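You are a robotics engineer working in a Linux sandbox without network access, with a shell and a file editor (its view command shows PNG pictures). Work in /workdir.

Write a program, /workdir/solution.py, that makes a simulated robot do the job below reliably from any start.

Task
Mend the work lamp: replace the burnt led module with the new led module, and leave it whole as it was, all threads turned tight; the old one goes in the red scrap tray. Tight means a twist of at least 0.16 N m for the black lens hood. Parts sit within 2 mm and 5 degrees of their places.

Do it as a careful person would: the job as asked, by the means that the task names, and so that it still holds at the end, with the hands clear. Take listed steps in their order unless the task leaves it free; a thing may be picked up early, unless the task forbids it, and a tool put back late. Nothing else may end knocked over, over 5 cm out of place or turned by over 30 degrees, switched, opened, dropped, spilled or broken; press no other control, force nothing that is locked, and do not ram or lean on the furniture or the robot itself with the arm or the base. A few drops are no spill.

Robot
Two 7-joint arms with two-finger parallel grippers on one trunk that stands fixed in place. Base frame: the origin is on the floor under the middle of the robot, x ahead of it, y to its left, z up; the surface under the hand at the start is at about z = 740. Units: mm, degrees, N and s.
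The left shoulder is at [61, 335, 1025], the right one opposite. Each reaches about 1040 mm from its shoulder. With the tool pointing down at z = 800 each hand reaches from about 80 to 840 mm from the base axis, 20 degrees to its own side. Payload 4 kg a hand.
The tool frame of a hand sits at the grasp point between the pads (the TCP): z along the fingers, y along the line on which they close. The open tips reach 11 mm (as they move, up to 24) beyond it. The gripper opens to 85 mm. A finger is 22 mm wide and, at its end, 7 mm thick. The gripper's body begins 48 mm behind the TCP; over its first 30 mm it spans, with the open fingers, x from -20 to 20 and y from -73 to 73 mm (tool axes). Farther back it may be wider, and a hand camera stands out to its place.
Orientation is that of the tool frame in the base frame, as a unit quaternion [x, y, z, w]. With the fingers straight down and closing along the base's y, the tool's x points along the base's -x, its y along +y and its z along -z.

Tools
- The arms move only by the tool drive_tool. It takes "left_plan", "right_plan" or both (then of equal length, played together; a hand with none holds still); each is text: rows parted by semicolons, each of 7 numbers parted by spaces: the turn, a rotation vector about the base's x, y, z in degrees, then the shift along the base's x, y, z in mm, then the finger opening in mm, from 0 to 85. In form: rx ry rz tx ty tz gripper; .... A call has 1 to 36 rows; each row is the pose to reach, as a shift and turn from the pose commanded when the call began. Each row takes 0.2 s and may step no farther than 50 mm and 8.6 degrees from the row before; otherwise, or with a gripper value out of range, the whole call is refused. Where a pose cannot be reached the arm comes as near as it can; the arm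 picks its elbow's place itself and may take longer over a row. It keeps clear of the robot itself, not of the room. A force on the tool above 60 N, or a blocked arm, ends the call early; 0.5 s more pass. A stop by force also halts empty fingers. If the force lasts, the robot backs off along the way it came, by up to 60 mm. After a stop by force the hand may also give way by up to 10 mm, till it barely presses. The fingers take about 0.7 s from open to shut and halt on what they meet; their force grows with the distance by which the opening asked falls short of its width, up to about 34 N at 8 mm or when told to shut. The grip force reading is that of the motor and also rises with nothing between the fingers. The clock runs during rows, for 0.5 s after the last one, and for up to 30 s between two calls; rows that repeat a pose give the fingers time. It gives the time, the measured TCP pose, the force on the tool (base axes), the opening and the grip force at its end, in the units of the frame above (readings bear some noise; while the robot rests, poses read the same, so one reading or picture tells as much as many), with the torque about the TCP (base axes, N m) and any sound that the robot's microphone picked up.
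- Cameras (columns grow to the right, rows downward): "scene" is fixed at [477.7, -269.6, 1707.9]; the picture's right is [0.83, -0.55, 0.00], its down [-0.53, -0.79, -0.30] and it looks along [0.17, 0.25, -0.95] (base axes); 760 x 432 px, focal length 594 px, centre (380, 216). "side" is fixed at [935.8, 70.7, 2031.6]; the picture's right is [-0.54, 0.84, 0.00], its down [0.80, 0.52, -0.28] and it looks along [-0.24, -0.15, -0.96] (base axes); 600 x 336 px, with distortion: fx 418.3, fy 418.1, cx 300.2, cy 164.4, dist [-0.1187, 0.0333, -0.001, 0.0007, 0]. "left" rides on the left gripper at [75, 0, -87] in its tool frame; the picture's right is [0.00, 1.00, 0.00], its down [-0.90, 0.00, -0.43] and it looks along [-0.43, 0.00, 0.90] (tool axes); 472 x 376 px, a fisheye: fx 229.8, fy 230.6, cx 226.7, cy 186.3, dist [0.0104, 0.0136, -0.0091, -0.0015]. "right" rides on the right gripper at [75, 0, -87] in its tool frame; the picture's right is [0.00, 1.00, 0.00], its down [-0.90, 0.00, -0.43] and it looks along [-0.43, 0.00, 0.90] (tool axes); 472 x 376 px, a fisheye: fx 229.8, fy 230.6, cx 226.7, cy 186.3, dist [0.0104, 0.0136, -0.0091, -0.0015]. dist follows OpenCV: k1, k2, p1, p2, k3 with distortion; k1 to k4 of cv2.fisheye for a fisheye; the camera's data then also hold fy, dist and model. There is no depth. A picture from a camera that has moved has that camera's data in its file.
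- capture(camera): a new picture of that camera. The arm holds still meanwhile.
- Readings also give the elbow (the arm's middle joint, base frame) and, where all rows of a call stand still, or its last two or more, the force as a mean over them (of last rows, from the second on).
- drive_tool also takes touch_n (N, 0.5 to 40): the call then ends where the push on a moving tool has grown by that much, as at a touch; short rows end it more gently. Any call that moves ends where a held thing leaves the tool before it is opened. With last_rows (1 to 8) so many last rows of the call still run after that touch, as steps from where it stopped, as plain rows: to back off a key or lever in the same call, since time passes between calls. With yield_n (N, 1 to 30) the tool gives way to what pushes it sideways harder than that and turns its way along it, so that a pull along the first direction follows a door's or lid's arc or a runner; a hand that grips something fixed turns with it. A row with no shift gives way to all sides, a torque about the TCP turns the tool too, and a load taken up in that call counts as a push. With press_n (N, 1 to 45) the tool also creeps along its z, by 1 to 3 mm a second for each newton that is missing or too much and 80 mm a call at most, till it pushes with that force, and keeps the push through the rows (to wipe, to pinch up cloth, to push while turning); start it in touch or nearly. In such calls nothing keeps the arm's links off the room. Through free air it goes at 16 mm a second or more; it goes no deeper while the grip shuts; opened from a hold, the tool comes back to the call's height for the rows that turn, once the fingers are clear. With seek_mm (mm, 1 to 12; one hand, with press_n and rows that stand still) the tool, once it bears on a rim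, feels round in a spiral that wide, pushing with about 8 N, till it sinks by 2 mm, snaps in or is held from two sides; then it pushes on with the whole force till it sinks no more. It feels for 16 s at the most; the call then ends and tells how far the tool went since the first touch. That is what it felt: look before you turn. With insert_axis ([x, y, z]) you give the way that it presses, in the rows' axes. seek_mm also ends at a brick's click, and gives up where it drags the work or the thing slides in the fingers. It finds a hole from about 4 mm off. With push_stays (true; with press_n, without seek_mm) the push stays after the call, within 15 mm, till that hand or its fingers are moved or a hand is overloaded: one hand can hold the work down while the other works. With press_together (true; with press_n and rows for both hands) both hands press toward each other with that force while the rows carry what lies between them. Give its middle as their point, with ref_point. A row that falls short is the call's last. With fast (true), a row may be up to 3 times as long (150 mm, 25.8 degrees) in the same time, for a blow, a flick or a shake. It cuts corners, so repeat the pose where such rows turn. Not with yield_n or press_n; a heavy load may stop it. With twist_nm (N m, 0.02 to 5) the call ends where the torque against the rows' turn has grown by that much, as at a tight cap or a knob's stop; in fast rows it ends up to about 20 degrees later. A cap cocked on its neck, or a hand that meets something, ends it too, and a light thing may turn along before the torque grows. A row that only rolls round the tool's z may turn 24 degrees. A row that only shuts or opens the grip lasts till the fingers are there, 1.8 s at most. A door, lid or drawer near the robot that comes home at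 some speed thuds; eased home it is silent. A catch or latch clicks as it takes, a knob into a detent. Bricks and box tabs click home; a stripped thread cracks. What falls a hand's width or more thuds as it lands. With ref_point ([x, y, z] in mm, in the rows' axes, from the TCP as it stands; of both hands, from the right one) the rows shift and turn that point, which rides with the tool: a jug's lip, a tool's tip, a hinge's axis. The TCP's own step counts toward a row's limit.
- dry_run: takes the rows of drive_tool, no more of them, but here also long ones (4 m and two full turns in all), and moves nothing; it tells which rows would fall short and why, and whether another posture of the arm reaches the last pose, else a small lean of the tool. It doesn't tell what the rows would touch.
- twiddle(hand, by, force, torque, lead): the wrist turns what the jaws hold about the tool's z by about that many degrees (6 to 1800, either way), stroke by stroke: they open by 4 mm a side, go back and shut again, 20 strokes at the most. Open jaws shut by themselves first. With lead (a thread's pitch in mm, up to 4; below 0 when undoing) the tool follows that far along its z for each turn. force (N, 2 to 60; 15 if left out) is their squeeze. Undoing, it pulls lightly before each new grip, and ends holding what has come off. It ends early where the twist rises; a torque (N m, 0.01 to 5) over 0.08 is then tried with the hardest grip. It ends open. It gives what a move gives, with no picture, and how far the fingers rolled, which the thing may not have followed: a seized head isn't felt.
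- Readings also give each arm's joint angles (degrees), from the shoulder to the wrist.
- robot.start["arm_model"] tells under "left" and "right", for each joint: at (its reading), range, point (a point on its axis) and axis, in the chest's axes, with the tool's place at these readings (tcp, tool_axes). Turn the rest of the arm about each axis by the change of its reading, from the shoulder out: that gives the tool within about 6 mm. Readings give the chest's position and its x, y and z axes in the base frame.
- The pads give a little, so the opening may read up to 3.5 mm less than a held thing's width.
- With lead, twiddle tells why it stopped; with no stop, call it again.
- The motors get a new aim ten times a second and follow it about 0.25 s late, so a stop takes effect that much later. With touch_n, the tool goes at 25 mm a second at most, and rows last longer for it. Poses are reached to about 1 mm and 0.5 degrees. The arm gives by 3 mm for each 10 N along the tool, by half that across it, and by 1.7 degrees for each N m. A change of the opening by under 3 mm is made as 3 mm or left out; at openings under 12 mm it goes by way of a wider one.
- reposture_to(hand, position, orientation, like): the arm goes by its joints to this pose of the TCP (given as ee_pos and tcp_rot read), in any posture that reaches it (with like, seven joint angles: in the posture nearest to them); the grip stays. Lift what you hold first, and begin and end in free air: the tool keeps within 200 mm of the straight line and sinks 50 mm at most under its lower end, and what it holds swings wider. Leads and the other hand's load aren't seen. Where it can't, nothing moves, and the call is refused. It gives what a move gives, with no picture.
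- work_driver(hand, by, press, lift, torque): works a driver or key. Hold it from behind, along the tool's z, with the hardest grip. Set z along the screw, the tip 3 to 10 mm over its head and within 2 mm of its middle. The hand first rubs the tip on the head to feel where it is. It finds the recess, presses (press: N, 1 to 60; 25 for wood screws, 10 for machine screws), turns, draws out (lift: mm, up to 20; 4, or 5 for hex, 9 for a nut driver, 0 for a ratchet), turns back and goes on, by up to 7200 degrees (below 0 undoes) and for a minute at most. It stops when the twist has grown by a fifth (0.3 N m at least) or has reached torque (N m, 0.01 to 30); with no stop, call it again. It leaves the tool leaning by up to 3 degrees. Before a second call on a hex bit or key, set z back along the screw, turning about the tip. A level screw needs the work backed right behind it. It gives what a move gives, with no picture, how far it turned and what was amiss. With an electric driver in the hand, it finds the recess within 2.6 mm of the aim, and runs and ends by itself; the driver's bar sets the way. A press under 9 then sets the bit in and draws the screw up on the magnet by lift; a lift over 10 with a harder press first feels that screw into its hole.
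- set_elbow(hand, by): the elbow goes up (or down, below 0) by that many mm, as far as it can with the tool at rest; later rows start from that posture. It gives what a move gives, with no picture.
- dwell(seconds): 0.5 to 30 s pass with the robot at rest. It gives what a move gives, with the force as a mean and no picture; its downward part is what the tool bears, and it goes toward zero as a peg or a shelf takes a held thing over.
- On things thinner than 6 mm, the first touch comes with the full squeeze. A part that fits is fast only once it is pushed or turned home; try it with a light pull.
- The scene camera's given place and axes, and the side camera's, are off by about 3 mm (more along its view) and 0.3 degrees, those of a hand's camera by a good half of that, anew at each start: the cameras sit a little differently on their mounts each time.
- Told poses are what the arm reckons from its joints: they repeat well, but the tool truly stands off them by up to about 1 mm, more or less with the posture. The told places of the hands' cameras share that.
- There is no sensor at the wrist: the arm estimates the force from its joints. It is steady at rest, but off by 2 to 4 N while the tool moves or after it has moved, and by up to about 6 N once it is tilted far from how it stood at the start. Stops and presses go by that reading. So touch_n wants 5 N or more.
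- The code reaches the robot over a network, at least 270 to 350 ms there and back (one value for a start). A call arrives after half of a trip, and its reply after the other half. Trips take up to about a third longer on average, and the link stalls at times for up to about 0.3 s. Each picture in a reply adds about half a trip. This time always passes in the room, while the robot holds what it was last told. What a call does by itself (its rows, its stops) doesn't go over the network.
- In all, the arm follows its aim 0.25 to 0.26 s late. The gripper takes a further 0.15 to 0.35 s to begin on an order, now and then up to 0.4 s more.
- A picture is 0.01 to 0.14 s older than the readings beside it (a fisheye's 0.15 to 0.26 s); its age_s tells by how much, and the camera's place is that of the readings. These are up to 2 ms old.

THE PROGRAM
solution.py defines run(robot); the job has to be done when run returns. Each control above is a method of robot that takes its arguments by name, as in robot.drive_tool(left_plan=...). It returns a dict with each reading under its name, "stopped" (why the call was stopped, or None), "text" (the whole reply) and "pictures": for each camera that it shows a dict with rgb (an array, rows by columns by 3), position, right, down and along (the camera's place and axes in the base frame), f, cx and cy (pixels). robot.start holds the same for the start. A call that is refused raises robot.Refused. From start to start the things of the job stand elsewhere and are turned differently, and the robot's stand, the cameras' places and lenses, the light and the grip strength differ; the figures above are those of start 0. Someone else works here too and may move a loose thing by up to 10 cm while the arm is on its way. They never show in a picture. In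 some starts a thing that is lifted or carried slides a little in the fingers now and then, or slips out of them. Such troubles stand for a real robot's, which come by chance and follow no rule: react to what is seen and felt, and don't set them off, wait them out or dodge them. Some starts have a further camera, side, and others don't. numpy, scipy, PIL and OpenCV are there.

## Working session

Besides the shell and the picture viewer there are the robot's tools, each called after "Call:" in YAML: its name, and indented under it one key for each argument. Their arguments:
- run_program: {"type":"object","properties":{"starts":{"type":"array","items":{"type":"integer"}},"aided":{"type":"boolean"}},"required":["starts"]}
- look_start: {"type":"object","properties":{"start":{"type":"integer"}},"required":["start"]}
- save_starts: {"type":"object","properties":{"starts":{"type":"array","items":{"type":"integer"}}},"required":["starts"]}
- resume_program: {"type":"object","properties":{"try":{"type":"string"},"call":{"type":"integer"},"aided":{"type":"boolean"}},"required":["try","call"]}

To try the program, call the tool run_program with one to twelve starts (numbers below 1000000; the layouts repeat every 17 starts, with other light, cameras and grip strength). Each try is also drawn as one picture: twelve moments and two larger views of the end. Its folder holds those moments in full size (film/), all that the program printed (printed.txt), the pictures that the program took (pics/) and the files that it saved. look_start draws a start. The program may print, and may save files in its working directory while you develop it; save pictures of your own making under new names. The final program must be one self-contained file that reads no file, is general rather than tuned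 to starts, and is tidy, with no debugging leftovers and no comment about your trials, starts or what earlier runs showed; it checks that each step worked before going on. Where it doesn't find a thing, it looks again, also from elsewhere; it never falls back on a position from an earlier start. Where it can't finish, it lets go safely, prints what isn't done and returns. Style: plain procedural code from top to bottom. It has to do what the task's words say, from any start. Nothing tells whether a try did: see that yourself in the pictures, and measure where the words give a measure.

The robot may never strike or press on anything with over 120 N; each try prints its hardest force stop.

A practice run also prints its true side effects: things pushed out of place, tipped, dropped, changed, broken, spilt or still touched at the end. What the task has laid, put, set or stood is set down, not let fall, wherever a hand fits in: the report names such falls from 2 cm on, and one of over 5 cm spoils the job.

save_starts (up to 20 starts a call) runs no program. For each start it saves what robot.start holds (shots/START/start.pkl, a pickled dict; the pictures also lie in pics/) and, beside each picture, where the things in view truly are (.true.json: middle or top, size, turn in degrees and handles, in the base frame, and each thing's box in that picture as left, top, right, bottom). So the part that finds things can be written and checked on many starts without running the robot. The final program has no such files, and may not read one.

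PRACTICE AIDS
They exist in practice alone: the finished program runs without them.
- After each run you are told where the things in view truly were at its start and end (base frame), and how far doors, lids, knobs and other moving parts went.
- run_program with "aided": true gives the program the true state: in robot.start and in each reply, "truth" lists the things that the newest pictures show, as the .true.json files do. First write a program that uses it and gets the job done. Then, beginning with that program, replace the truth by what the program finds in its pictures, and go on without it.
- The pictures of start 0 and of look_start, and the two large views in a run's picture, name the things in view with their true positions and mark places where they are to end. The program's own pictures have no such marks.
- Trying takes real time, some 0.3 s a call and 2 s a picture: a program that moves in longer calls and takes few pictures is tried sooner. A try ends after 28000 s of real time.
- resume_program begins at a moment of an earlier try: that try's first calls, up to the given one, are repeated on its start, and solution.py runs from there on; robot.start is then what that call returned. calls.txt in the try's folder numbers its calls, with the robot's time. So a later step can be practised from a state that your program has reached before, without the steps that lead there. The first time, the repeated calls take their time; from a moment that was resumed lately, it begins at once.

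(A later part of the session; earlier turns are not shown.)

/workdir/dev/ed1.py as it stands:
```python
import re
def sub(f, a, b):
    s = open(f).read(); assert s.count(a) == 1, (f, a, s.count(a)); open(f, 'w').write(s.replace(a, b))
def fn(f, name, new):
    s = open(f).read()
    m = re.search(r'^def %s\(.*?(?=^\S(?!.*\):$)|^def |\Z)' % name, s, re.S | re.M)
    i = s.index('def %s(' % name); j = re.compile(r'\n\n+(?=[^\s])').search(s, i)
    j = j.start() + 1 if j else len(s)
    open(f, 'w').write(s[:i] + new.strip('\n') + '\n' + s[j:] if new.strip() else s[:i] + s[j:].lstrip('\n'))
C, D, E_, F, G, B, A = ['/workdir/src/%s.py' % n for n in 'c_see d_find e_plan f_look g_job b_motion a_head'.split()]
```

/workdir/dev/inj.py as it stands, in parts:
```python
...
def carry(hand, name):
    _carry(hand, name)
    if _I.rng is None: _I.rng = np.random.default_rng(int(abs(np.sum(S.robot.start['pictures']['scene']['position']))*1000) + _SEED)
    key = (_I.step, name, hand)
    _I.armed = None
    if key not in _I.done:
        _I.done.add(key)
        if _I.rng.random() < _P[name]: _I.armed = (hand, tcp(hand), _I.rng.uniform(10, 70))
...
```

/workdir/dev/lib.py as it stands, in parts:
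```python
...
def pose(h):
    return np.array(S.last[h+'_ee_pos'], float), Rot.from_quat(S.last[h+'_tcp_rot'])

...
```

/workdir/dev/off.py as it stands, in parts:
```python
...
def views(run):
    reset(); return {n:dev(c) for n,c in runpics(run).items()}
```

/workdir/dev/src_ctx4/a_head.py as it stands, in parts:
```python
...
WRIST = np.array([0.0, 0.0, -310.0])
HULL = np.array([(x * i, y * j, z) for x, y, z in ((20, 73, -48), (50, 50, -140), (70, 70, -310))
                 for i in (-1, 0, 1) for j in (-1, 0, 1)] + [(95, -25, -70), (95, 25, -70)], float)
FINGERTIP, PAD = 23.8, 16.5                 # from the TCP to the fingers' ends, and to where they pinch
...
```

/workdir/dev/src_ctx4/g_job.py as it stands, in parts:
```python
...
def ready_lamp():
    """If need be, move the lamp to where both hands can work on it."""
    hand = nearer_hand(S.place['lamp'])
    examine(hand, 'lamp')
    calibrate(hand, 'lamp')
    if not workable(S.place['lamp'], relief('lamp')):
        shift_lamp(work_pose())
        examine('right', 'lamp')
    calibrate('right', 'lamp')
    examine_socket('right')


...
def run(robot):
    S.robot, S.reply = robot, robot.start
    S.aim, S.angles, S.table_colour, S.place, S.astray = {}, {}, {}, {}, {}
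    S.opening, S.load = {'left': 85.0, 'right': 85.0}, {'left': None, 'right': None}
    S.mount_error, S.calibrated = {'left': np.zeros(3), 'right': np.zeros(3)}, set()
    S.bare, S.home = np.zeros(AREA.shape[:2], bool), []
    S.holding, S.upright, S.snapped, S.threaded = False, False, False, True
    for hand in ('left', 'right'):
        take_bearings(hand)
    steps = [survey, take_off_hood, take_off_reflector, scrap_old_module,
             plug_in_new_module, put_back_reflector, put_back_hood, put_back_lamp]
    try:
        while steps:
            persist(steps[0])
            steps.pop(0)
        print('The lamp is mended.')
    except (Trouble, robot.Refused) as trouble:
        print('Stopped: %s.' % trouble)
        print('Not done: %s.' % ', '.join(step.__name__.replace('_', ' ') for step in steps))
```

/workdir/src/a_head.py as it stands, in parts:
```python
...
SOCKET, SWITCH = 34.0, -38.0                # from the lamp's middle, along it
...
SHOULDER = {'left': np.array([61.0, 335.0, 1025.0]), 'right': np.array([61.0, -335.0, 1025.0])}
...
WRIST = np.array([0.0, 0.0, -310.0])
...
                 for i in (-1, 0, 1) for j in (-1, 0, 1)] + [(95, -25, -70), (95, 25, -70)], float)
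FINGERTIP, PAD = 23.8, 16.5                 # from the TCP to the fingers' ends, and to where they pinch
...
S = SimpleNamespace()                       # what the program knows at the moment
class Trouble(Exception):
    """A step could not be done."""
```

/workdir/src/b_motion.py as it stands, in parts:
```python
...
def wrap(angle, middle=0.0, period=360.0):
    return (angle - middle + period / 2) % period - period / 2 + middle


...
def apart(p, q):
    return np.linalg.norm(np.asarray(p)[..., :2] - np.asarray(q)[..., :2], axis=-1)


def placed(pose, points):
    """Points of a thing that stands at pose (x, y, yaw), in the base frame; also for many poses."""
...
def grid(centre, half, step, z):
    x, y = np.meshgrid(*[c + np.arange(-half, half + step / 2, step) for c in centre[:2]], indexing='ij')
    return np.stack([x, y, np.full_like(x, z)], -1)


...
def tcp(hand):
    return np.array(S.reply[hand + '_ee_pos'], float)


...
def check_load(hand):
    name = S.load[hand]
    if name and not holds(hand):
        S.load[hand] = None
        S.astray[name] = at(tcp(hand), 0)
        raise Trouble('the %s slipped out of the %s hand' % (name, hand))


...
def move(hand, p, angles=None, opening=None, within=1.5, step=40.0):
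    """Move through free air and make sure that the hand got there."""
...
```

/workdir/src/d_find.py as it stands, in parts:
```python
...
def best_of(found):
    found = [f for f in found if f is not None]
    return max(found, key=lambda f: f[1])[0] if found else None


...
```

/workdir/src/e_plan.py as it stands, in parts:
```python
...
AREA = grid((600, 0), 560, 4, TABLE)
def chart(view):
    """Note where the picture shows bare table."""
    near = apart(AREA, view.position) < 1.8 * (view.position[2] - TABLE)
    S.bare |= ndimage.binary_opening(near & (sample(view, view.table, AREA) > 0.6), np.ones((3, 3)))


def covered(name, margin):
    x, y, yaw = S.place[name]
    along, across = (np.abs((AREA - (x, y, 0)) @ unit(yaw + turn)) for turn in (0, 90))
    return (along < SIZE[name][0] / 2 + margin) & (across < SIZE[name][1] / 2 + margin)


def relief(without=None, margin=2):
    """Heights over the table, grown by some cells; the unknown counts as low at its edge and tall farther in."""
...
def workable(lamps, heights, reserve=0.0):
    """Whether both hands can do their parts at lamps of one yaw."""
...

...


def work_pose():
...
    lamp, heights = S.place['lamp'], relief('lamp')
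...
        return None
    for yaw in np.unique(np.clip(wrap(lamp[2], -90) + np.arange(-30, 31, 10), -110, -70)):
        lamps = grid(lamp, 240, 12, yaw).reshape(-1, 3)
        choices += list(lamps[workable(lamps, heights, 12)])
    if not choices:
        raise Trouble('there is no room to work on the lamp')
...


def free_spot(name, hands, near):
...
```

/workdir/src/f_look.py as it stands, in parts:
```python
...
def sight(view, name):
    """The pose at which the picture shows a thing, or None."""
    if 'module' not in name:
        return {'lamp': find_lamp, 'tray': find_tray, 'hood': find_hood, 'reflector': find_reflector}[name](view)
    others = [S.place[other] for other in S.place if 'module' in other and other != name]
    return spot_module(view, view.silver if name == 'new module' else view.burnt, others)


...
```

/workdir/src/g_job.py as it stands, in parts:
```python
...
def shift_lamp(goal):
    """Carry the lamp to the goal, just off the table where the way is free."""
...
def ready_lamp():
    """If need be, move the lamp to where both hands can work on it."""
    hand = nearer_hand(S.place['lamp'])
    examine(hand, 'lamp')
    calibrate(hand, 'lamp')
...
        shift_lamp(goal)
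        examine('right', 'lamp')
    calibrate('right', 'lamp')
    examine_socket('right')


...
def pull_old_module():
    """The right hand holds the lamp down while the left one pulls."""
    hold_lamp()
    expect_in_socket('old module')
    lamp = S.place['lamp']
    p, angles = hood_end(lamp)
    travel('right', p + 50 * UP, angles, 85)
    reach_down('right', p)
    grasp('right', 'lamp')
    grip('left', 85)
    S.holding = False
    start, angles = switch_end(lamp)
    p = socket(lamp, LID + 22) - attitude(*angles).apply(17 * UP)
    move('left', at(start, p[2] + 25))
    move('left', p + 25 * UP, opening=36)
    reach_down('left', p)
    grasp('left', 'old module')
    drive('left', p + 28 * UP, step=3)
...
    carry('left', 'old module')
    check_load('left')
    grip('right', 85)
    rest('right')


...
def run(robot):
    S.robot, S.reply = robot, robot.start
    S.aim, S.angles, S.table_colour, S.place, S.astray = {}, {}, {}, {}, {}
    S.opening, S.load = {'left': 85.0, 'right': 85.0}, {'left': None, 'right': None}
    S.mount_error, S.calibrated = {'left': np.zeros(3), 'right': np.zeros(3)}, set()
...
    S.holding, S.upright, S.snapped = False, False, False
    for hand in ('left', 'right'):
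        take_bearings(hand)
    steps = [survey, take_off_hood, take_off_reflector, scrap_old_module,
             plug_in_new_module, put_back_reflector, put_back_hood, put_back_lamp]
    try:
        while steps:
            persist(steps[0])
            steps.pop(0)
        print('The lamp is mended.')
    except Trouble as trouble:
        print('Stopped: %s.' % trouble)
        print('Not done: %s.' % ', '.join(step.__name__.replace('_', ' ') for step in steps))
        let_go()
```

```bash
cd /workdir/dev && cat > ed2.py <<'E'
from ed1 import *
sub(A, """HULL = np.array([(x * i, y * j, z) for x, y, z in ((20, 73, -48), (50, 50, -140), (70, 70, -310))
""", """HULL = np.array([(x * i, y * j, z) for x, y, z in ((20, 73, -48), (49, 50, -78), (50, 50, -140), (70, 70, -310))
""")
fn(E_, 'work_pose', '''
def leverage(lamp):
    """How far from its shoulder the left wrist is when it pulls the module; nearer, it pulls harder."""
    return apart(placed(lamp, (SOCKET - 280, 0, 0)), SHOULDER['left'])


def work_pose():
    """The nearest pose of the lamp that is well workable; None if it is best left where it is."""
    lamp, heights = S.place['lamp'], relief('lamp')
    choices = [lamp] if workable(lamp, heights) else []
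    if choices and leverage(lamp) < S.leverage + 20:
        return None
    for yaw in np.unique(np.clip(wrap(lamp[2], -90) + np.arange(-30, 31, 10), -110, -70)):
        lamps = grid(lamp, 240, 12, yaw).reshape(-1, 3)
        choices += list(lamps[workable(lamps, heights, 12)])
    if not choices:
        raise Trouble('there is no room to work on the lamp')
    best = min(choices, key=lambda pose: 80 * (pose is not lamp) + apart(pose, lamp) + abs(wrap(pose[2] - lamp[2]))
               + 5 * max(0, leverage(pose) - S.leverage))
    return None if best is lamp else best
''')
sub(G, """    if not workable(S.place['lamp'], relief('lamp')):
        shift_lamp(work_pose())
""", """    goal = work_pose()
    if goal is not None:
        shift_lamp(goal)
""")
sub(G, """    carry('left', 'old module')
    check_load('left')
""", """    if tcp('left')[2] < p[2] + 20:
        move('left', p, within=3)
        S.leverage = leverage(lamp) - 90
        raise Trouble('the old module sits too tight to be pulled at this reach')
    S.leverage = np.inf
    carry('left', 'old module')
    check_load('left')
""")
sub(G, "S.bare, S.home = np.zeros(AREA.shape[:2], bool), []", "S.bare, S.home, S.leverage = np.zeros(AREA.shape[:2], bool), [], 600.0")
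E
python ed2.py; cd ..; dev/mk3.sh dev/log.py; ls runs | grep -e ^02[01] | head -0; sed -n 1,30p dev/lay.py | head -5; cat > dev/t4.py <<'E'
from off import *
exec(open('/workdir/src/f_look.py').read())
import pickle,time,re,sys
for run in sys.argv[1:]:
    V=views(run); S.bare=np.zeros(AREA.shape[:2],bool); S.place={}; S.leverage=600; S.holding=False
    vs=list(V.values())[:4]
    for v in vs: chart(v)
    for name in ('lamp', 'tray', 'new module'):
        found = [(pose, -apart(pose, view.position)) for view in vs for pose in [sight(view, name)] if pose is not None]
        if found: S.place[name] = best_of(found); S.bare |= covered(name, 20)
    for v in list(V.values())[4:7]: chart(v)
    t=time.time()
    try: g=work_pose()
    except Trouble as e: g='NO ROOM'
    l=S.place['lamp']
    print(run,len(S.place),l.round(),round(leverage(l)),g if g is None or isinstance(g,str) else (g.round(),round(leverage(g))),'%.1f'%(time.time()-t),end=' | ')
    S.leverage=leverage(l if g is None else g)-90; S.place['lamp']=l if g is None else g
    g=work_pose(); print(g if g is None else (g.round(),round(leverage(g))))
E
cd dev; python t4.py 038_start17 033_start1 037_start2 038_start20 038_start21 034_start5 038_start23 041_start24 041_start25 041_start26 038_start27 041_start28 038_start30 041_start31 041_start32 | sed 's/array//g'
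```

```text
1450 solution.py
from data import *
for s in range(17):
    T=truth(s)
    print(s,' | '.join('%s %d %d %d'%(n[:6],t['centre'][0],t['centre'][1],t['yaw']) for n,t in sorted(T.items()) if 'centre' in t and not any(k in n for k in ('hood','lens','refl','burnt'))))
for n,t in truth(0).items(): print(t)
038_start17 3 [ 732. -158.  -62.] 620 (([ 672., -122.,  -70.]), 573) 0.0 | (([504., -98., -90.]), 481)
033_start1 3 [ 561. -174.  -69.] 499 None 0.0 | (([ 465., -150.,  -70.]), 409)
037_start2 3 [ 508.  -70. -174.] 789 (([ 508.,  -70., -110.]), 559) 0.0 | (([508., -70., -80.]), 436)
038_start20 3 [ 558.  -87. -113.] 624 (([ 558.,  -87., -103.]), 581) 0.1 | (([558., -87., -73.]), 464)
038_start21 3 [ 607. -104.  -73.] 516 (([607., -68., -73.]), 502) 0.1 | (([535., -32., -70.]), 413)
034_start5 3 [ 653.   96. -118.] 707 (([617.,  36., -98.]), 592) 0.1 | (([617.,  36., -70.]), 476)
038_start23 3 [ 615.  -67. -134.] 757 (([ 579.,  -67., -104.]), 598) 0.0 | (([579., -67., -74.]), 478)
041_start24 3 [462. -66. -86.] 414 None 0.0 | (([438., -30., -70.]), 322)
041_start25 3 [ 566. -127. -109.] 626 (([ 566., -127.,  -99.]), 584) 0.1 | (([ 554., -103.,  -79.]), 486)
041_start26 3 [573.  28. -79.] 468 None 0.0 | (([549.,  52., -70.]), 407)
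038_start27 3 [ 565.  -57. -118.] 645 (([565., -57., -98.]), 560) 0.1 | (([565., -57., -70.]), 449)
041_start28 3 [ 672.   90. -116.] 719 (([624.,  42., -96.]), 590) 0.0 | (([624.,  42., -70.]), 483)
038_start30 3 [ 726.  -82. -105.] 750 (([690., -82., -75.]), 593) 0.1 | (([534., -58., -70.]), 421)
041_start31 3 [ 624. -150. -102.] 663 (([ 624., -150.,  -82.]), 583) 0.1 | (([ 576., -126.,  -70.]), 488)
041_start32 3 [ 531.  -24. -102.] 533 (([ 519.,  -84., -102.]), 538) 0.1 | (([519., -96., -72.]), 429)
```

```bash
cd /workdir && wc -l src/*.py && cat src/a_*.py src/b_*.py
```

```text
   42 src/a_head.py
  243 src/b_motion.py
   68 src/c_see.py
  262 src/d_find.py
  113 src/e_plan.py
  138 src/f_look.py
  504 src/g_job.py
 1370 total
"""Mend the work lamp: open it, swap its LED module, scrap the old one and close it tight.

The right hand works from above; the left one holds the lamp, pulls the old module and turns
the new one upright.  Everything is found with the two hand cameras.  Units: mm, degrees, N.
"""
import itertools
from types import SimpleNamespace

import cv2
import numpy as np
from scipy import ndimage
from scipy.spatial.transform import Rotation

TABLE = 740.0
LID = TABLE + 42                            # top of the lamp's case and floor of its socket
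TRAY_RIM = TABLE + 28
SOCKET, SWITCH = 34.0, -38.0                # from the lamp's middle, along it
BODY, PIN = 17.0, 5.0                       # a module's length, and how far its pins are off its axis
SIZE = {'lamp': (134, 58, 91), 'tray': (120, 90, 28), 'hood': (58, 58, 37), 'reflector': (44, 44, 49),
        'new module': (25, 20, 20), 'old module': (25, 20, 20)}
GRIP_HEIGHT = {'hood': 27, 'reflector': 36, 'new module': 26, 'old module': 30}     # of the TCP over a part's foot

SHOULDER = {'left': np.array([61.0, 335.0, 1025.0]), 'right': np.array([61.0, -335.0, 1025.0])}
OTHER = {'left': 'right', 'right': 'left'}
REST = {'left': (490, 410, 1010), 'right': (490, -410, 1010)}
LOOKOUTS = {'left': [(580, 130, 1010), REST['left']], 'right': [(580, -140, 1010), REST['right']]}
CAMERA = np.array([75.0, 0.0, -87.0])       # in the tool frame, like the next two
WRIST = np.array([0.0, 0.0, -310.0])
HULL = np.array([(x * i, y * j, z) for x, y, z in ((20, 73, -48), (49, 50, -78), (50, 50, -140), (70, 70, -310))
                 for i in (-1, 0, 1) for j in (-1, 0, 1)] + [(95, -25, -70), (95, 25, -70)], float)
FINGERTIP, PAD = 23.8, 16.5                 # from the TCP to the fingers' ends, and to where they pinch
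REACH = 722.0                               # shoulder to wrist
TRAVEL = 875.0                              # height at which a hand clears everything on the table
DOWN = Rotation.from_quat([0, 1, 0, 0])
UP = np.array([0.0, 0.0, 1.0])

S = SimpleNamespace()                       # what the program knows at the moment


class Trouble(Exception):
    """A step could not be done."""


# ---------------------------------------------------------------- geometry

def unit(yaw):
    return np.array([np.cos(np.radians(yaw)), np.sin(np.radians(yaw)), 0.0])


def bearing(v):
    return float(np.degrees(np.arctan2(v[1], v[0])))


def wrap(angle, middle=0.0, period=360.0):
    return (angle - middle + period / 2) % period - period / 2 + middle


def at(p, z):
    return np.array([p[0], p[1], z], float)


def apart(p, q):
    return np.linalg.norm(np.asarray(p)[..., :2] - np.asarray(q)[..., :2], axis=-1)


def placed(pose, points):
    """Points of a thing that stands at pose (x, y, yaw), in the base frame; also for many poses."""
    points = np.asarray(points, float)
    pose = np.asarray(pose, float)
    x, y, yaw = np.moveaxis(pose, -1, 0).reshape((3,) + pose.shape[:-1] + (1,) * (points.ndim - 1))
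    u, v, z = np.moveaxis(points, -1, 0)
    c, s = np.cos(np.radians(yaw)), np.sin(np.radians(yaw))
    return np.stack([x + c * u - s * v, y + s * u + c * v, z + 0 * x], -1)


def grid(centre, half, step, z):
    x, y = np.meshgrid(*[c + np.arange(-half, half + step / 2, step) for c in centre[:2]], indexing='ij')
    return np.stack([x, y, np.full_like(x, z)], -1)


def socket(lamp, z=LID):
    return placed(lamp, (SOCKET, 0, z))


def attitude(yaw, tilt=0.0, side=0.0):
    """At yaw 0 the camera faces the robot; tilt leans the hand toward its camera, side across."""
    return Rotation.from_euler('ZYX', [yaw, -tilt, side], degrees=True) * DOWN


def midway(hand, p):
    """The yaw at which the wrist of a hand at p is in the middle of its travel."""
    return bearing(at(p, 0) - SHOULDER[hand]) + 180


def stretch(hand, p, angles):
    return np.linalg.norm(p + attitude(*angles).apply(WRIST) - SHOULDER[hand], axis=-1)


def leaning(hand, p, yaw):
    """Angles of a downward hand over p that leans toward its shoulder as far as reach demands."""
    across = np.radians(yaw - midway(hand, p))
    for lean in range(0, 27, 2):
        angles = (yaw, -lean * np.cos(across), lean * np.sin(across))
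        if stretch(hand, at(p, TRAVEL), angles) < REACH:
            break
    return angles


def within_reach(hand, p):
    """The nearest point to p at which an upright hand can turn freely."""
    longest = np.sqrt((REACH - 20) ** 2 - (p[2] - WRIST[2] - SHOULDER[hand][2]) ** 2)
    return p + max(0, apart(p, SHOULDER[hand]) - longest) * unit(midway(hand, p))


# ---------------------------------------------------------------- moving

def tcp(hand):
    return np.array(S.reply[hand + '_ee_pos'], float)


def tool(hand):
    return Rotation.from_quat(S.reply[hand + '_tcp_rot'])


def width(hand):
    return S.reply[hand + '_gripper_width']


def holds(hand):
    return width(hand) > S.opening[hand] + 2.5


def call(control, **arguments):
    S.reply = getattr(S.robot, control)(**arguments)
    S.snapped = S.snapped or 'snap' in S.reply['text']
    return S.reply


def take_bearings(hand):
    """Go on from the pose in which the hand really is."""
    S.aim[hand] = tcp(hand), tool(hand)
    if tool(hand).apply(UP)[2] < -0.9:
        roll = S.reply[hand + '_joint angles'][6] * (1 if hand == 'right' else -1)
        yaw, tilt, side = (tool(hand) * DOWN.inv()).as_euler('ZYX', degrees=True)
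        S.angles[hand] = np.array([wrap(yaw, midway(hand, tcp(hand)) + roll), -tilt, side])


def check_load(hand):
    name = S.load[hand]
    if name and not holds(hand):
        S.load[hand] = None
        S.astray[name] = at(tcp(hand), 0)
        raise Trouble('the %s slipped out of the %s hand' % (name, hand))


def drive(hand, p, angles=None, step=40.0, **options):
    """Move in a straight line; returns why the hand stopped short, or None."""
    p0, a0 = S.aim[hand][0], S.angles[hand]
    a1 = a0 if angles is None else np.append(angles, [0.0, 0.0])[:3]
    lag = (S.aim[hand][1] * attitude(*a0).inv()).as_rotvec(degrees=True)
    count = int(max(np.linalg.norm(p - p0) / step, (np.abs(a1 - a0).sum() + np.linalg.norm(lag)) / 7.5)) + 1
    for first in range(0, count, 20):
        origin, turned = S.aim[hand]
        rows = []
        for share in np.arange(first + 1, min(first + 20, count) + 1) / count:
            S.angles[hand] = a0 + (a1 - a0) * share
            S.aim[hand] = (p0 + (p - p0) * share,
                           Rotation.from_rotvec(lag * (1 - share), degrees=True) * attitude(*S.angles[hand]))
            turn = (S.aim[hand][1] * turned.inv()).as_rotvec(degrees=True)
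            rows.append(' '.join('%.3f' % v for v in (*turn, *(S.aim[hand][0] - origin), S.opening[hand])))
        stopped = call('drive_tool', **{hand + '_plan': ';'.join(rows)}, **options)['stopped']
        if stopped:
            take_bearings(hand)
        check_load(hand)
        if stopped:
            return stopped
    return None


def move(hand, p, angles=None, opening=None, within=1.5, step=40.0):
    """Move through free air and make sure that the hand got there."""
    p = np.array(p, float)
    angles = np.append(S.angles[hand] if angles is None else angles, [0.0, 0.0])[:3]
    if opening is not None:
        S.opening[hand] = opening
    for _ in range(5):
        stopped = drive(hand, p, angles, step)
        if stopped and 'left the tool' not in stopped:
            raise Trouble('the %s hand was stopped on its way: %s' % (hand, stopped))
        miss = np.linalg.norm(tcp(hand) - p)
        skew = np.degrees((tool(hand) * attitude(*angles).inv()).magnitude())
        if miss < within and skew < max(0.3, 0.5 * within):
            return
        take_bearings(hand)
    if miss > 3 + within or skew > 3:
        raise Trouble('the %s hand does not reach %s' % (hand, np.round(p)))


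def stand(hand, rows=1, **options):
    """Rows that stand still, to grip or to press."""
    return call('drive_tool', **{hand + '_plan': ';'.join(['0 0 0 0 0 0 %.1f' % S.opening[hand]] * rows)}, **options)


def press(hand, force, rows=2, **options):
    text = stand(hand, rows, press_n=force, **options)['text']
    take_bearings(hand)
    check_load(hand)
    return text


def grip(hand, opening):
    S.opening[hand], S.load[hand] = opening, None
    stand(hand)


def grasp(hand, name):
    """Close on a thing; the thin reflector gets a lighter grip."""
    opened = S.opening[hand]
    grip(hand, 38 if name == 'reflector' else 0)
    if not holds(hand) or abs(width(hand) - SIZE[name][1]) > 7:
        grip(hand, opened)
        raise Trouble('the %s hand did not get hold of the %s' % (hand, name))


def carry(hand, name):
    """From now on that hand answers for the thing."""
    S.load[hand] = name
    S.place.pop(name, None)
    S.astray.pop(name, None)


def rise(hand, z=TRAVEL):
    if tcp(hand)[2] < z - 4:
        move(hand, at(S.aim[hand][0], z), within=4)


def travel(hand, p, angles=None, opening=None, within=1.5):
    """Up, across and down to p; the hand makes large turns upright."""
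    rise(hand)
    top = at(p, max(p[2], TRAVEL))
    if angles is not None and abs(angles[0] - S.angles[hand][0]) > 40:
        for q, (yaw, *lean) in ((S.aim[hand][0], S.angles[hand]), (top, angles)):
            if np.linalg.norm(lean) > 1.5:
                move(hand, within_reach(hand, q), (yaw,), opening, within=4)
    if p[2] < TRAVEL - 2:
        move(hand, top, angles, opening, within=4)
    move(hand, p, angles, opening, within)


def withdraw():
    """Draw the level left hand back from under the right one."""
    yaw, tilt, _ = S.angles['left']
    if tilt > 45:
        move('left', S.aim['left'][0] - 130 * unit(yaw) + 20 * UP, within=4)
        move('left', within_reach('left', S.aim['left'][0] - 40 * unit(yaw) + 20 * UP), (yaw,), within=4)


def rest(hand):
    if hand == 'left':
        withdraw()
        if S.holding:
            grip('left', 85)
            S.holding = False
    if np.linalg.norm(tcp(hand) - REST[hand]) > 20:
        travel(hand, REST[hand], (90,), within=4)
    first, second, third, *others = S.reply[hand + '_joint angles']
    if second < 0:
        # Turned over at the shoulder, the arm would soon run into a joint's stop.
        call('reposture_to', hand=hand, position=list(tcp(hand)), orientation=list(tool(hand).as_quat()),
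             like=[wrap(first + 180), -second, wrap(third + 180), *others])
        take_bearings(hand)


def touch(hand, p, force=7.0):
    """Go slowly toward p; True if the hand met something on the way."""
    return drive(hand, np.array(p, float), step=4.0, touch_n=force) is not None


def reach_down(hand, p):
    """Lower the open hand round a thing."""
    if touch(hand, p, 8) and tcp(hand)[2] > p[2] + 2.5:
        raise Trouble('the %s hand met something on its way down' % hand)
    if np.linalg.norm(tcp(hand) - p) > 1:
        move(hand, p, within=1)
```

```bash
cd /workdir && cat src/c_*.py src/d_*.py
```

```text
# ---------------------------------------------------------------- pictures

def look(hand):
    """A new picture of that hand's camera, with colours reckoned against the table's."""
    return develop(hand, S.robot.capture(camera=hand)['pictures'][hand])


def develop(hand, picture):
    view = SimpleNamespace(hand=hand, picture=picture, tool=tool(hand))
    view.axes = np.array([picture['right'], picture['down'], picture['along']], float)
    view.position = np.array(picture['position'], float) + view.tool.apply(S.mount_error[hand])
    rgb = cv2.GaussianBlur(np.asarray(picture['rgb'], np.float32), (0, 0), 0.7) + 6
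    hue = np.stack([np.log(rgb[..., 0] / rgb[..., 1]), np.log(rgb[..., 1] / rgb[..., 2])], -1)
    bright = rgb.mean(-1) > 80
    if hand not in S.table_colour:
        ahead = to_pixels(view, grid(tcp(hand) + [60, 0, 0], 130, 10, TABLE)).round().astype(int)
        column, row = ahead[(ahead >= 0).all(-1) & (ahead < rgb.shape[1::-1]).all(-1)].T
        S.table_colour[hand] = np.median(rgb[row, column][bright[row, column]], 0)
    table = S.table_colour[hand]
    for tolerance in (0.05, 0.025):
        alike = bright & (np.abs(hue - np.log(table[:2] / table[1:])).max(-1) < tolerance)
        if alike.sum() > 3000:
            table = np.median(rgb[alike], 0)
    r, g, b = np.moveaxis(rgb / table, -1, 0)
    view.seen = unhidden(view)
    view.rgb = np.dstack([r, g, b])
    view.light = (r + g + b) / 3
    view.warmth = np.log(g / b)
    view.brass = np.log(r / b)
    view.yellow = np.clip((g - b) / 0.6, 0, 1)
    view.red = np.clip((r - 1.5 * g) / 0.25, 0, 1)
    view.black = np.clip(-view.warmth / 0.1, 0, 1) * np.clip((0.95 - view.light) / 0.2, 0, 1)
    view.silver = np.clip((b - (r + g) / 2) / 0.1, 0, 1) * (view.light > 0.4) * view.seen
    brown = (view.light < 0.62) & (r > 1.04 * g) & (r < 1.33 * g) & (view.warmth < 0.2)
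    view.burnt = np.float32(ndimage.binary_opening(brown, np.ones((6, 6)))) * view.seen
    view.blue = np.clip((-view.warmth - 0.25) / 0.2, 0, 1)
    view.table = np.float32((np.abs(np.log(r / g)) < 0.06) & (np.abs(view.warmth) < 0.045) & (view.light > 0.45))
    return view


def unhidden(view):
    """The part of the picture that lies within the lens's circle and clear of the hand's own fingers."""
    picture, gap = view.picture, width(view.hand) / 2
    row, column = np.indices(picture['rgb'].shape[:2])
    seen = np.float32(np.hypot(column - picture['cx'], row - picture['cy']) < 1.12 * picture['f'])
    tip = min(FINGERTIP, 40 - 0.66 * gap) + 1
    for side in (-1, 1):
        finger = [(x, side * y, z) for x in (-13, 13)
                  for y, z in ((gap - 1.5, tip), (gap + 10, tip), (gap - 1.5, -48), (gap + 25, -20), (80, -48))]
        pixels = to_pixels(view, tcp(view.hand) + view.tool.apply(finger))
        cv2.fillConvexPoly(seen, cv2.convexHull(np.int32(pixels.round())), 0)
    return seen


def to_pixels(view, points):
    picture = view.picture
    x, y, z = np.moveaxis((points - view.position) @ view.axes.T, -1, 0)
    radius = np.hypot(x, y) + 1e-9
    angle = np.minimum(np.arctan2(radius, z), 1.4)
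    scale = angle * np.polyval([*picture['dist'][3::-1], 1], angle ** 2) / radius
    return np.stack([picture['cx'] + picture['f'] * x * scale, picture['cy'] + picture['fy'] * y * scale], -1)


def sample(view, field, points):
    """What a field of the picture reads at points of the base frame."""
    pixels = to_pixels(view, np.asarray(points, float))
    return ndimage.map_coordinates(field, [pixels[..., 1], pixels[..., 0]], order=1)


def patches(view, field, z, smallest, largest):
    """The points of each patch, of an area in that range, that a field shows at height z."""
    ground = grid(view.position, min(500, 2.2 * (view.position[2] - z)), 2, z)
    count, labels, stats, _ = cv2.connectedComponentsWithStats(np.uint8(sample(view, field, ground) > 0.45))
    return [ground[labels == k] for k in range(1, count) if smallest < 4 * stats[k, cv2.CC_STAT_AREA] < largest]


def circle(radius, z=0.0, count=36):
    return np.array([radius * unit(a) + z * UP for a in np.arange(count) * 360 / count])


def box_rim(length, breadth, shift=0.0, spacing=3.0):
    """An outline as its points and their outward normals."""
    along = [u for u in np.arange(0, 0.43 * length, spacing) for u in {u, -u}]
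    across = [v for v in np.arange(0, 0.37 * breadth, spacing) for v in {v, -v}]
    rim = [(u + shift, k * breadth / 2, 0, 0, k, 0) for u in along for k in (-1, 1)]
    rim += [(k * length / 2 + shift, v, 0, k, 0, 0) for v in across for k in (-1, 1)]
    return np.hsplit(np.array(rim, float), 2)


def silhouette(view, pose, rim, low, high):
    """Set an upright thing's rim to the heights at which the camera sees its outline."""
    points, normals = rim
    facing = ((view.position - placed(pose, points)) * placed((0, 0, pose[2]), normals)).sum(-1) > 0
    return points + np.where(facing, low, high)[:, None] * UP, normals


def contrast(view, field, poses, outline, widths=(0.6, 1.2, 2.4)):
    """By how much a field is stronger inside an outline than outside, for each pose."""
    points, normals = outline
    offsets = np.array(widths)[:, None, None] * normals
    step = sample(view, field, placed(poses, points - offsets)) - sample(view, field, placed(poses, points + offsets))
    return step.mean((-1, -2))


def climb(score, pose, step):
    """The pose of the best score nearby, and that score."""
    pose, step = np.array(pose, float), np.array(step, float)
    moves = np.array(list(itertools.product(*[(0, -1, 1) if s else (0,) for s in step])))
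    for _ in range(60):
        scores = score(pose + moves * step)
        best = int(np.argmax(scores))
        pose += moves[best] * step
        step *= 0.5 if best == 0 else 1.0
        if step.max() < 0.03:
            break
    return pose, float(scores[best])


def surrounded(view, p, radius):
    """How much of a ring round p, as far as it is seen, is bare table."""
    ring = circle(radius, TABLE + 5) + at(p, 0)
    return sample(view, view.table * view.seen, ring).sum() / max(12, sample(view, view.seen, ring).sum())


def best_of(found):
    found = [f for f in found if f is not None]
    return max(found, key=lambda f: f[1])[0] if found else None


# ---------------------------------------------------------------- finding things

def fit_lamp(view, pose):
    """Fit the yellow case and the frame of its switch, leaving out what the hood may hide."""
    for step in (3.0, 0.5):
        rim = box_rim(134, 58)
        points, normals = silhouette(view, pose, rim, np.where(rim[1][:, 0], LID - 5, TABLE + 2), LID - 0.8)
        seen = placed(pose, points)
        rays = (view.position - seen) / (view.position[2] - seen[:, 2:])
        passing = np.array([seen + rays * (z - seen[:, 2:]) for z in (LID, LID + 18, LID + 37)])
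        clear = np.linalg.norm((passing - socket(pose))[..., :2], axis=-1).min(0) > 33
        case = points[clear], normals[clear]
        switch = silhouette(view, pose, box_rim(20, 14, SWITCH, 1.5), LID, LID + 2)
        widths = step * np.array([0.6, 1.2, 2.0]) + 0.3
        pose, score = climb(lambda poses: 0.7 * contrast(view, view.yellow, poses, case, widths)
                            - 0.3 * contrast(view, view.yellow, poses, switch, np.minimum(widths, 2)),
                            pose, (step, step, step))
    sides = contrast(view, view.yellow, pose, case, (3.0,))
    frame = -contrast(view, view.yellow, pose, switch, (2.5,))
    paper = sample(view, view.silver, placed(pose, case[0] + 7 * case[1])).mean()
    return (pose, score) if sides > 0.35 and frame > 0.3 and paper < 0.35 else None


def find_lamp(view):
    found = []
    for patch in patches(view, view.yellow, LID, 1800, 20000):
        around = grid(patch.mean(0), 60, 2, LID)
        blanks = np.uint8(sample(view, view.yellow, around) < 0.35)
        count, labels, stats, _ = cv2.connectedComponentsWithStats(blanks)
        for k in range(1, count):
            if 30 < stats[k, cv2.CC_STAT_AREA] < 130:
                switch = around[labels == k].mean(0)
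                poses = np.array([(*(switch - SWITCH * unit(yaw))[:2], yaw) for yaw in range(-180, 180, 4)])
                rim = box_rim(134, 58)
                scores = contrast(view, view.yellow, poses, (rim[0] + LID * UP, rim[1]), (3, 6))
                found.append(fit_lamp(view, poses[np.argmax(scores)]))
    return best_of(found)


def fit_socket(view, lamp):
    """Set the lamp's pose exactly by the rim of its hood, of its reflector or of its bare collar."""
    dark, bluish = -view.rgb[..., 0], view.rgb[..., 2]
    rims = [climb(lambda poses: contrast(view, field, poses, (circle(radius, LID + height), circle(1.0)), (0.6, 1.2)),
                  socket(lamp, 0), (1, 1, 0))
            for field, radius, height in ((dark, 29, 33), (bluish, 22, 30), (dark, 25.4, 8))]
    middle, clearness = max(rims, key=lambda rim: rim[1])
    shift = middle - socket(lamp, 0)
    return lamp + shift if np.linalg.norm(shift) < 6 and clearness > 0.15 else None


def uppermost(view, lamp):
    """Which part lies uppermost in the socket."""
    def ring(field, radius, z):
        return sample(view, field, socket(lamp, z) + circle(radius)).mean()

    if ring(np.float32(view.rgb[..., 0] < 0.65) * view.black, 25, LID + 37) > 0.6:
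        return 'hood'
    if ring(view.blue, 17, LID) < 0.3:
        return 'reflector'
    if min(ring(view.blue, radius, LID) for radius in (13.5, 18)) < 0.9:
        return 'loose module'
    if ring(view.blue, 9, LID) > 0.8:
        return 'nothing'
    return 'new module' if ring(view.light, 7, LID + BODY) > 0.7 else 'old module'


def lie_of(patch):
    """Middle of a patch and the direction of its length."""
    x, y, _ = (patch - patch.mean(0)).T
    return at(patch.mean(0), np.degrees(np.angle(((x + 1j * y) ** 2).sum())) / 2)


def find_loose_module(view, lamp):
    """Pose of a module that lies loose in the socket or on the case, or None."""
    u, v = np.meshgrid(np.arange(-65, 66), np.arange(-27, 28))
    spots, out = placed(lamp, np.dstack([u, v, np.full(u.shape, LID)])), np.hypot(u - SOCKET, v)
    case = (out > 28.5) & ((np.abs(u - SWITCH) > 12.5) | (np.abs(v) > 9.5))
    hidden = (out < 21) & (sample(view, view.blue, spots) < 0.5) | case & (sample(view, view.yellow, spots) < 0.3)
    hidden = ndimage.binary_opening(hidden & (sample(view, view.seen, spots) > 0.9), np.ones((5, 5)))
    if hidden.sum() < 80:
        return None
    return lie_of(spots[hidden] + (view.position - spots[hidden]) * 10 / (view.position[2] - LID))


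def holds_scrap(view, tray):
    """Whether something of a module's size lies in the tray."""
    floor = placed(tray, [(u, v, TABLE + 12) for u in range(-50, 51, 2) for v in range(-36, 37, 2)])
    return 4 * (sample(view, view.rgb[..., 0] / view.rgb[..., 1], floor) < 1.33).sum() > 150


def find_tray(view):
    found = []
    for patch in patches(view, view.red, TRAY_RIM, 2000, 22000):
        (x, y), (a, b), yaw = cv2.minAreaRect(np.float32(patch[:, :2]))
        for pose in ((x, y, yaw), (x, y, yaw + 90)):
            outline = silhouette(view, pose, box_rim(120, 90), TABLE + 8, TRAY_RIM)
            pose, score = climb(lambda poses: contrast(view, view.red, poses, outline, (2, 4, 8)), pose, (4, 4, 4))
            if score > 0.4 and surrounded(view, pose, 95) > 0.4:
                found.append((pose, score))
    return best_of(found)


def find_round(view, field, z, radius, profile):
    """Middle of a round thing's top; the profile weighs what the field reads at some radii."""
    spots = grid(view.position, min(400, 1.6 * (view.position[2] - z)), 2, z)
    kernel = np.zeros((41, 41))
    for r, weight in profile:
        np.add.at(kernel, tuple(np.round(circle(r, count=90)[:, :2] / 2 + 20).astype(int).T), weight / 90)
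    match = cv2.filter2D(sample(view, field, spots), -1, kernel)
    found = []
    for spot in spots[(match > 0.6) & (match == ndimage.maximum_filter(match, 15)) & read_map(S.bare, spots)]:
        top = circle(radius, z), circle(1.0)
        pose, score = climb(lambda poses: contrast(view, field, poses, top), at(spot, 0), (1, 1, 0))
        on_lamp = sample(view, view.yellow, placed(pose, circle(radius + 20, z))).mean() > 0.06
        if surrounded(view, pose, radius + 30) > 0.5 and not on_lamp and (
                sample(view, field, placed(pose, circle(radius + 10, z))) > 0.5).mean() < 0.2:
            found.append((pose, score))
    return best_of(found)


def find_hood(view):
    return find_round(view, view.black, TABLE + 37, 27.5, ((16, -0.4), (22, 0.5), (25.5, 0.5), (32, -0.6)))


def find_reflector(view):
    """Its wall mirrors the table, so only its mouth and the lens stand out."""
    return find_round(view, view.silver, TABLE + 32, 22, ((10, 0.5), (19, 0.5), (26, -0.5), (31, -0.5)))


def spot_module(view, field, others):
    """Where the field shows a small thing that lies on the table, apart from the others."""
    found = []
    for patch in patches(view, field, TABLE + 16, 50, 650):
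        pose = lie_of(patch)
        alone = surrounded(view, pose, 27)
        if alone > 0.5 and np.ptp(patch, axis=0).max() < 36 and all(apart(pose, p) > 18 for p in others):
            found.append((pose, alone * min(len(patch), 40)))
    return best_of(found)


def fit_module(view, p):
    """Middle of the lying module's body and the yaw toward its LED, seen from straight above."""
    z = TABLE + 19
    for _ in range(3):
        around = grid(p, 15, 0.5, z)
        weight = sample(view, view.silver, around) ** 2
        if weight.sum() < 250:
            return None
        p = (around * weight[..., None]).sum((0, 1)) / weight.sum()
    around = grid(p, 7, 0.5, z)
    gx, gy = np.gradient(sample(view, view.light, around))
    inner = np.linalg.norm(around - p, axis=-1) < 6.2
    stripes = ((gx + 1j * gy)[inner] ** 2).sum() / (gx ** 2 + gy ** 2)[inner].sum()
    pose = np.array([p[0], p[1], np.degrees(np.angle(stripes)) / 2 + 90])
    ends = np.hsplit(np.array([(k * BODY / 2, v, z, k, 0, 0) for k in (-1, 1) for v in (-5, -4, -3, -2, 2, 3, 4, 5)]), 2)
    poses = np.array([pose + u * unit(pose[2]) for u in np.arange(-3, 3, 0.1)])
    scores = contrast(view, view.silver + view.light, poses, ends)
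    pose = poses[np.argmax(scores)]
    beyond = placed(pose, [[[(k * u, v, z - 5) for u in (12, 13, 14)] for v in np.arange(-8, 8.1, 0.5)] for k in (-1, 1)])
    lines = np.array([sample(view, field, beyond).mean(-1) for field in (view.brass, view.light / 2)])
    behind, ahead = np.linalg.norm(lines[..., 4:-4] - (lines[..., 8:] + lines[..., :-8]) / 2, axis=0).max(-1)
    if abs(stripes) < 0.5 or scores.max() < 0.4 or abs(behind - ahead) < 0.05:
        return None
    return pose + (180 * UP if ahead > behind else 0)


def find_holes(view, lamp):
    """Middle and direction of the socket's two brass rings, or None if they don't show."""
    rings = [circle(1.0, count=12) * radius + (u, 0, LID) for radius in (1.9, 3.4, 0.3) for u in (-PIN, PIN)]
    rings = np.array(rings).reshape(3, -1, 3)

    def score(poses):
        return sample(view, view.rgb[..., 0], placed(poses, rings)).mean(-1) @ (1, -0.7, -0.3)

    poses = grid(socket(lamp), 4, 0.5, lamp[2]).reshape(-1, 3)
    pose, clearness = climb(score, poses[np.argmax(score(poses))], (0.3, 0.3, 0))
    return pose if clearness > 0.05 else None


def fit_pins(shots, play):
    """Offset (up to play) and turn of the pins under the right hand, from views at several of its yaws."""
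    strokes = [(u, 0, -depth) for u in (-PIN, PIN) for depth in (-1.5, 1.2, 3.0, 4.8, 7.5)]
    weights = np.kron(np.eye(2), [-1, 1, 1, 1, -1]).T / 3
    fields = [view.brass - 0.4 * np.log(view.light) for view, _, _ in shots]

    def score(guesses):
        total = 0
        for field, (view, pose, z) in zip(fields, shots):
            right = view.axes[0]
            points = placed(pose, placed(guesses[..., :3], strokes))
            points += guesses[..., None, 3:4] * right + (z - guesses[..., None, 4:]) * UP
            ridge = sum(k * sample(view, field, points + v * right) for k, v in ((1, 0), (-0.5, -1.7), (-0.5, 1.7)))
            total = total + (ridge @ weights).min(-1) + (ridge @ weights).mean(-1)
        return total / 2 / len(shots)

    offsets = np.arange(-play, play + 0.1, 1)
    guesses = np.array(list(itertools.product(offsets, (0,), range(0, 180, 10), offsets, np.arange(24, 45, 2))))
    fits = [climb(score, guess, (0.4, 0.4, 4, 0.4, 0.8)) for guess in guesses[np.argsort(-score(guesses))[:3]]]
    guess, clearness = max(fits, key=lambda fit: fit[1])
    return guess[:3] if clearness > 0.1 else None
```

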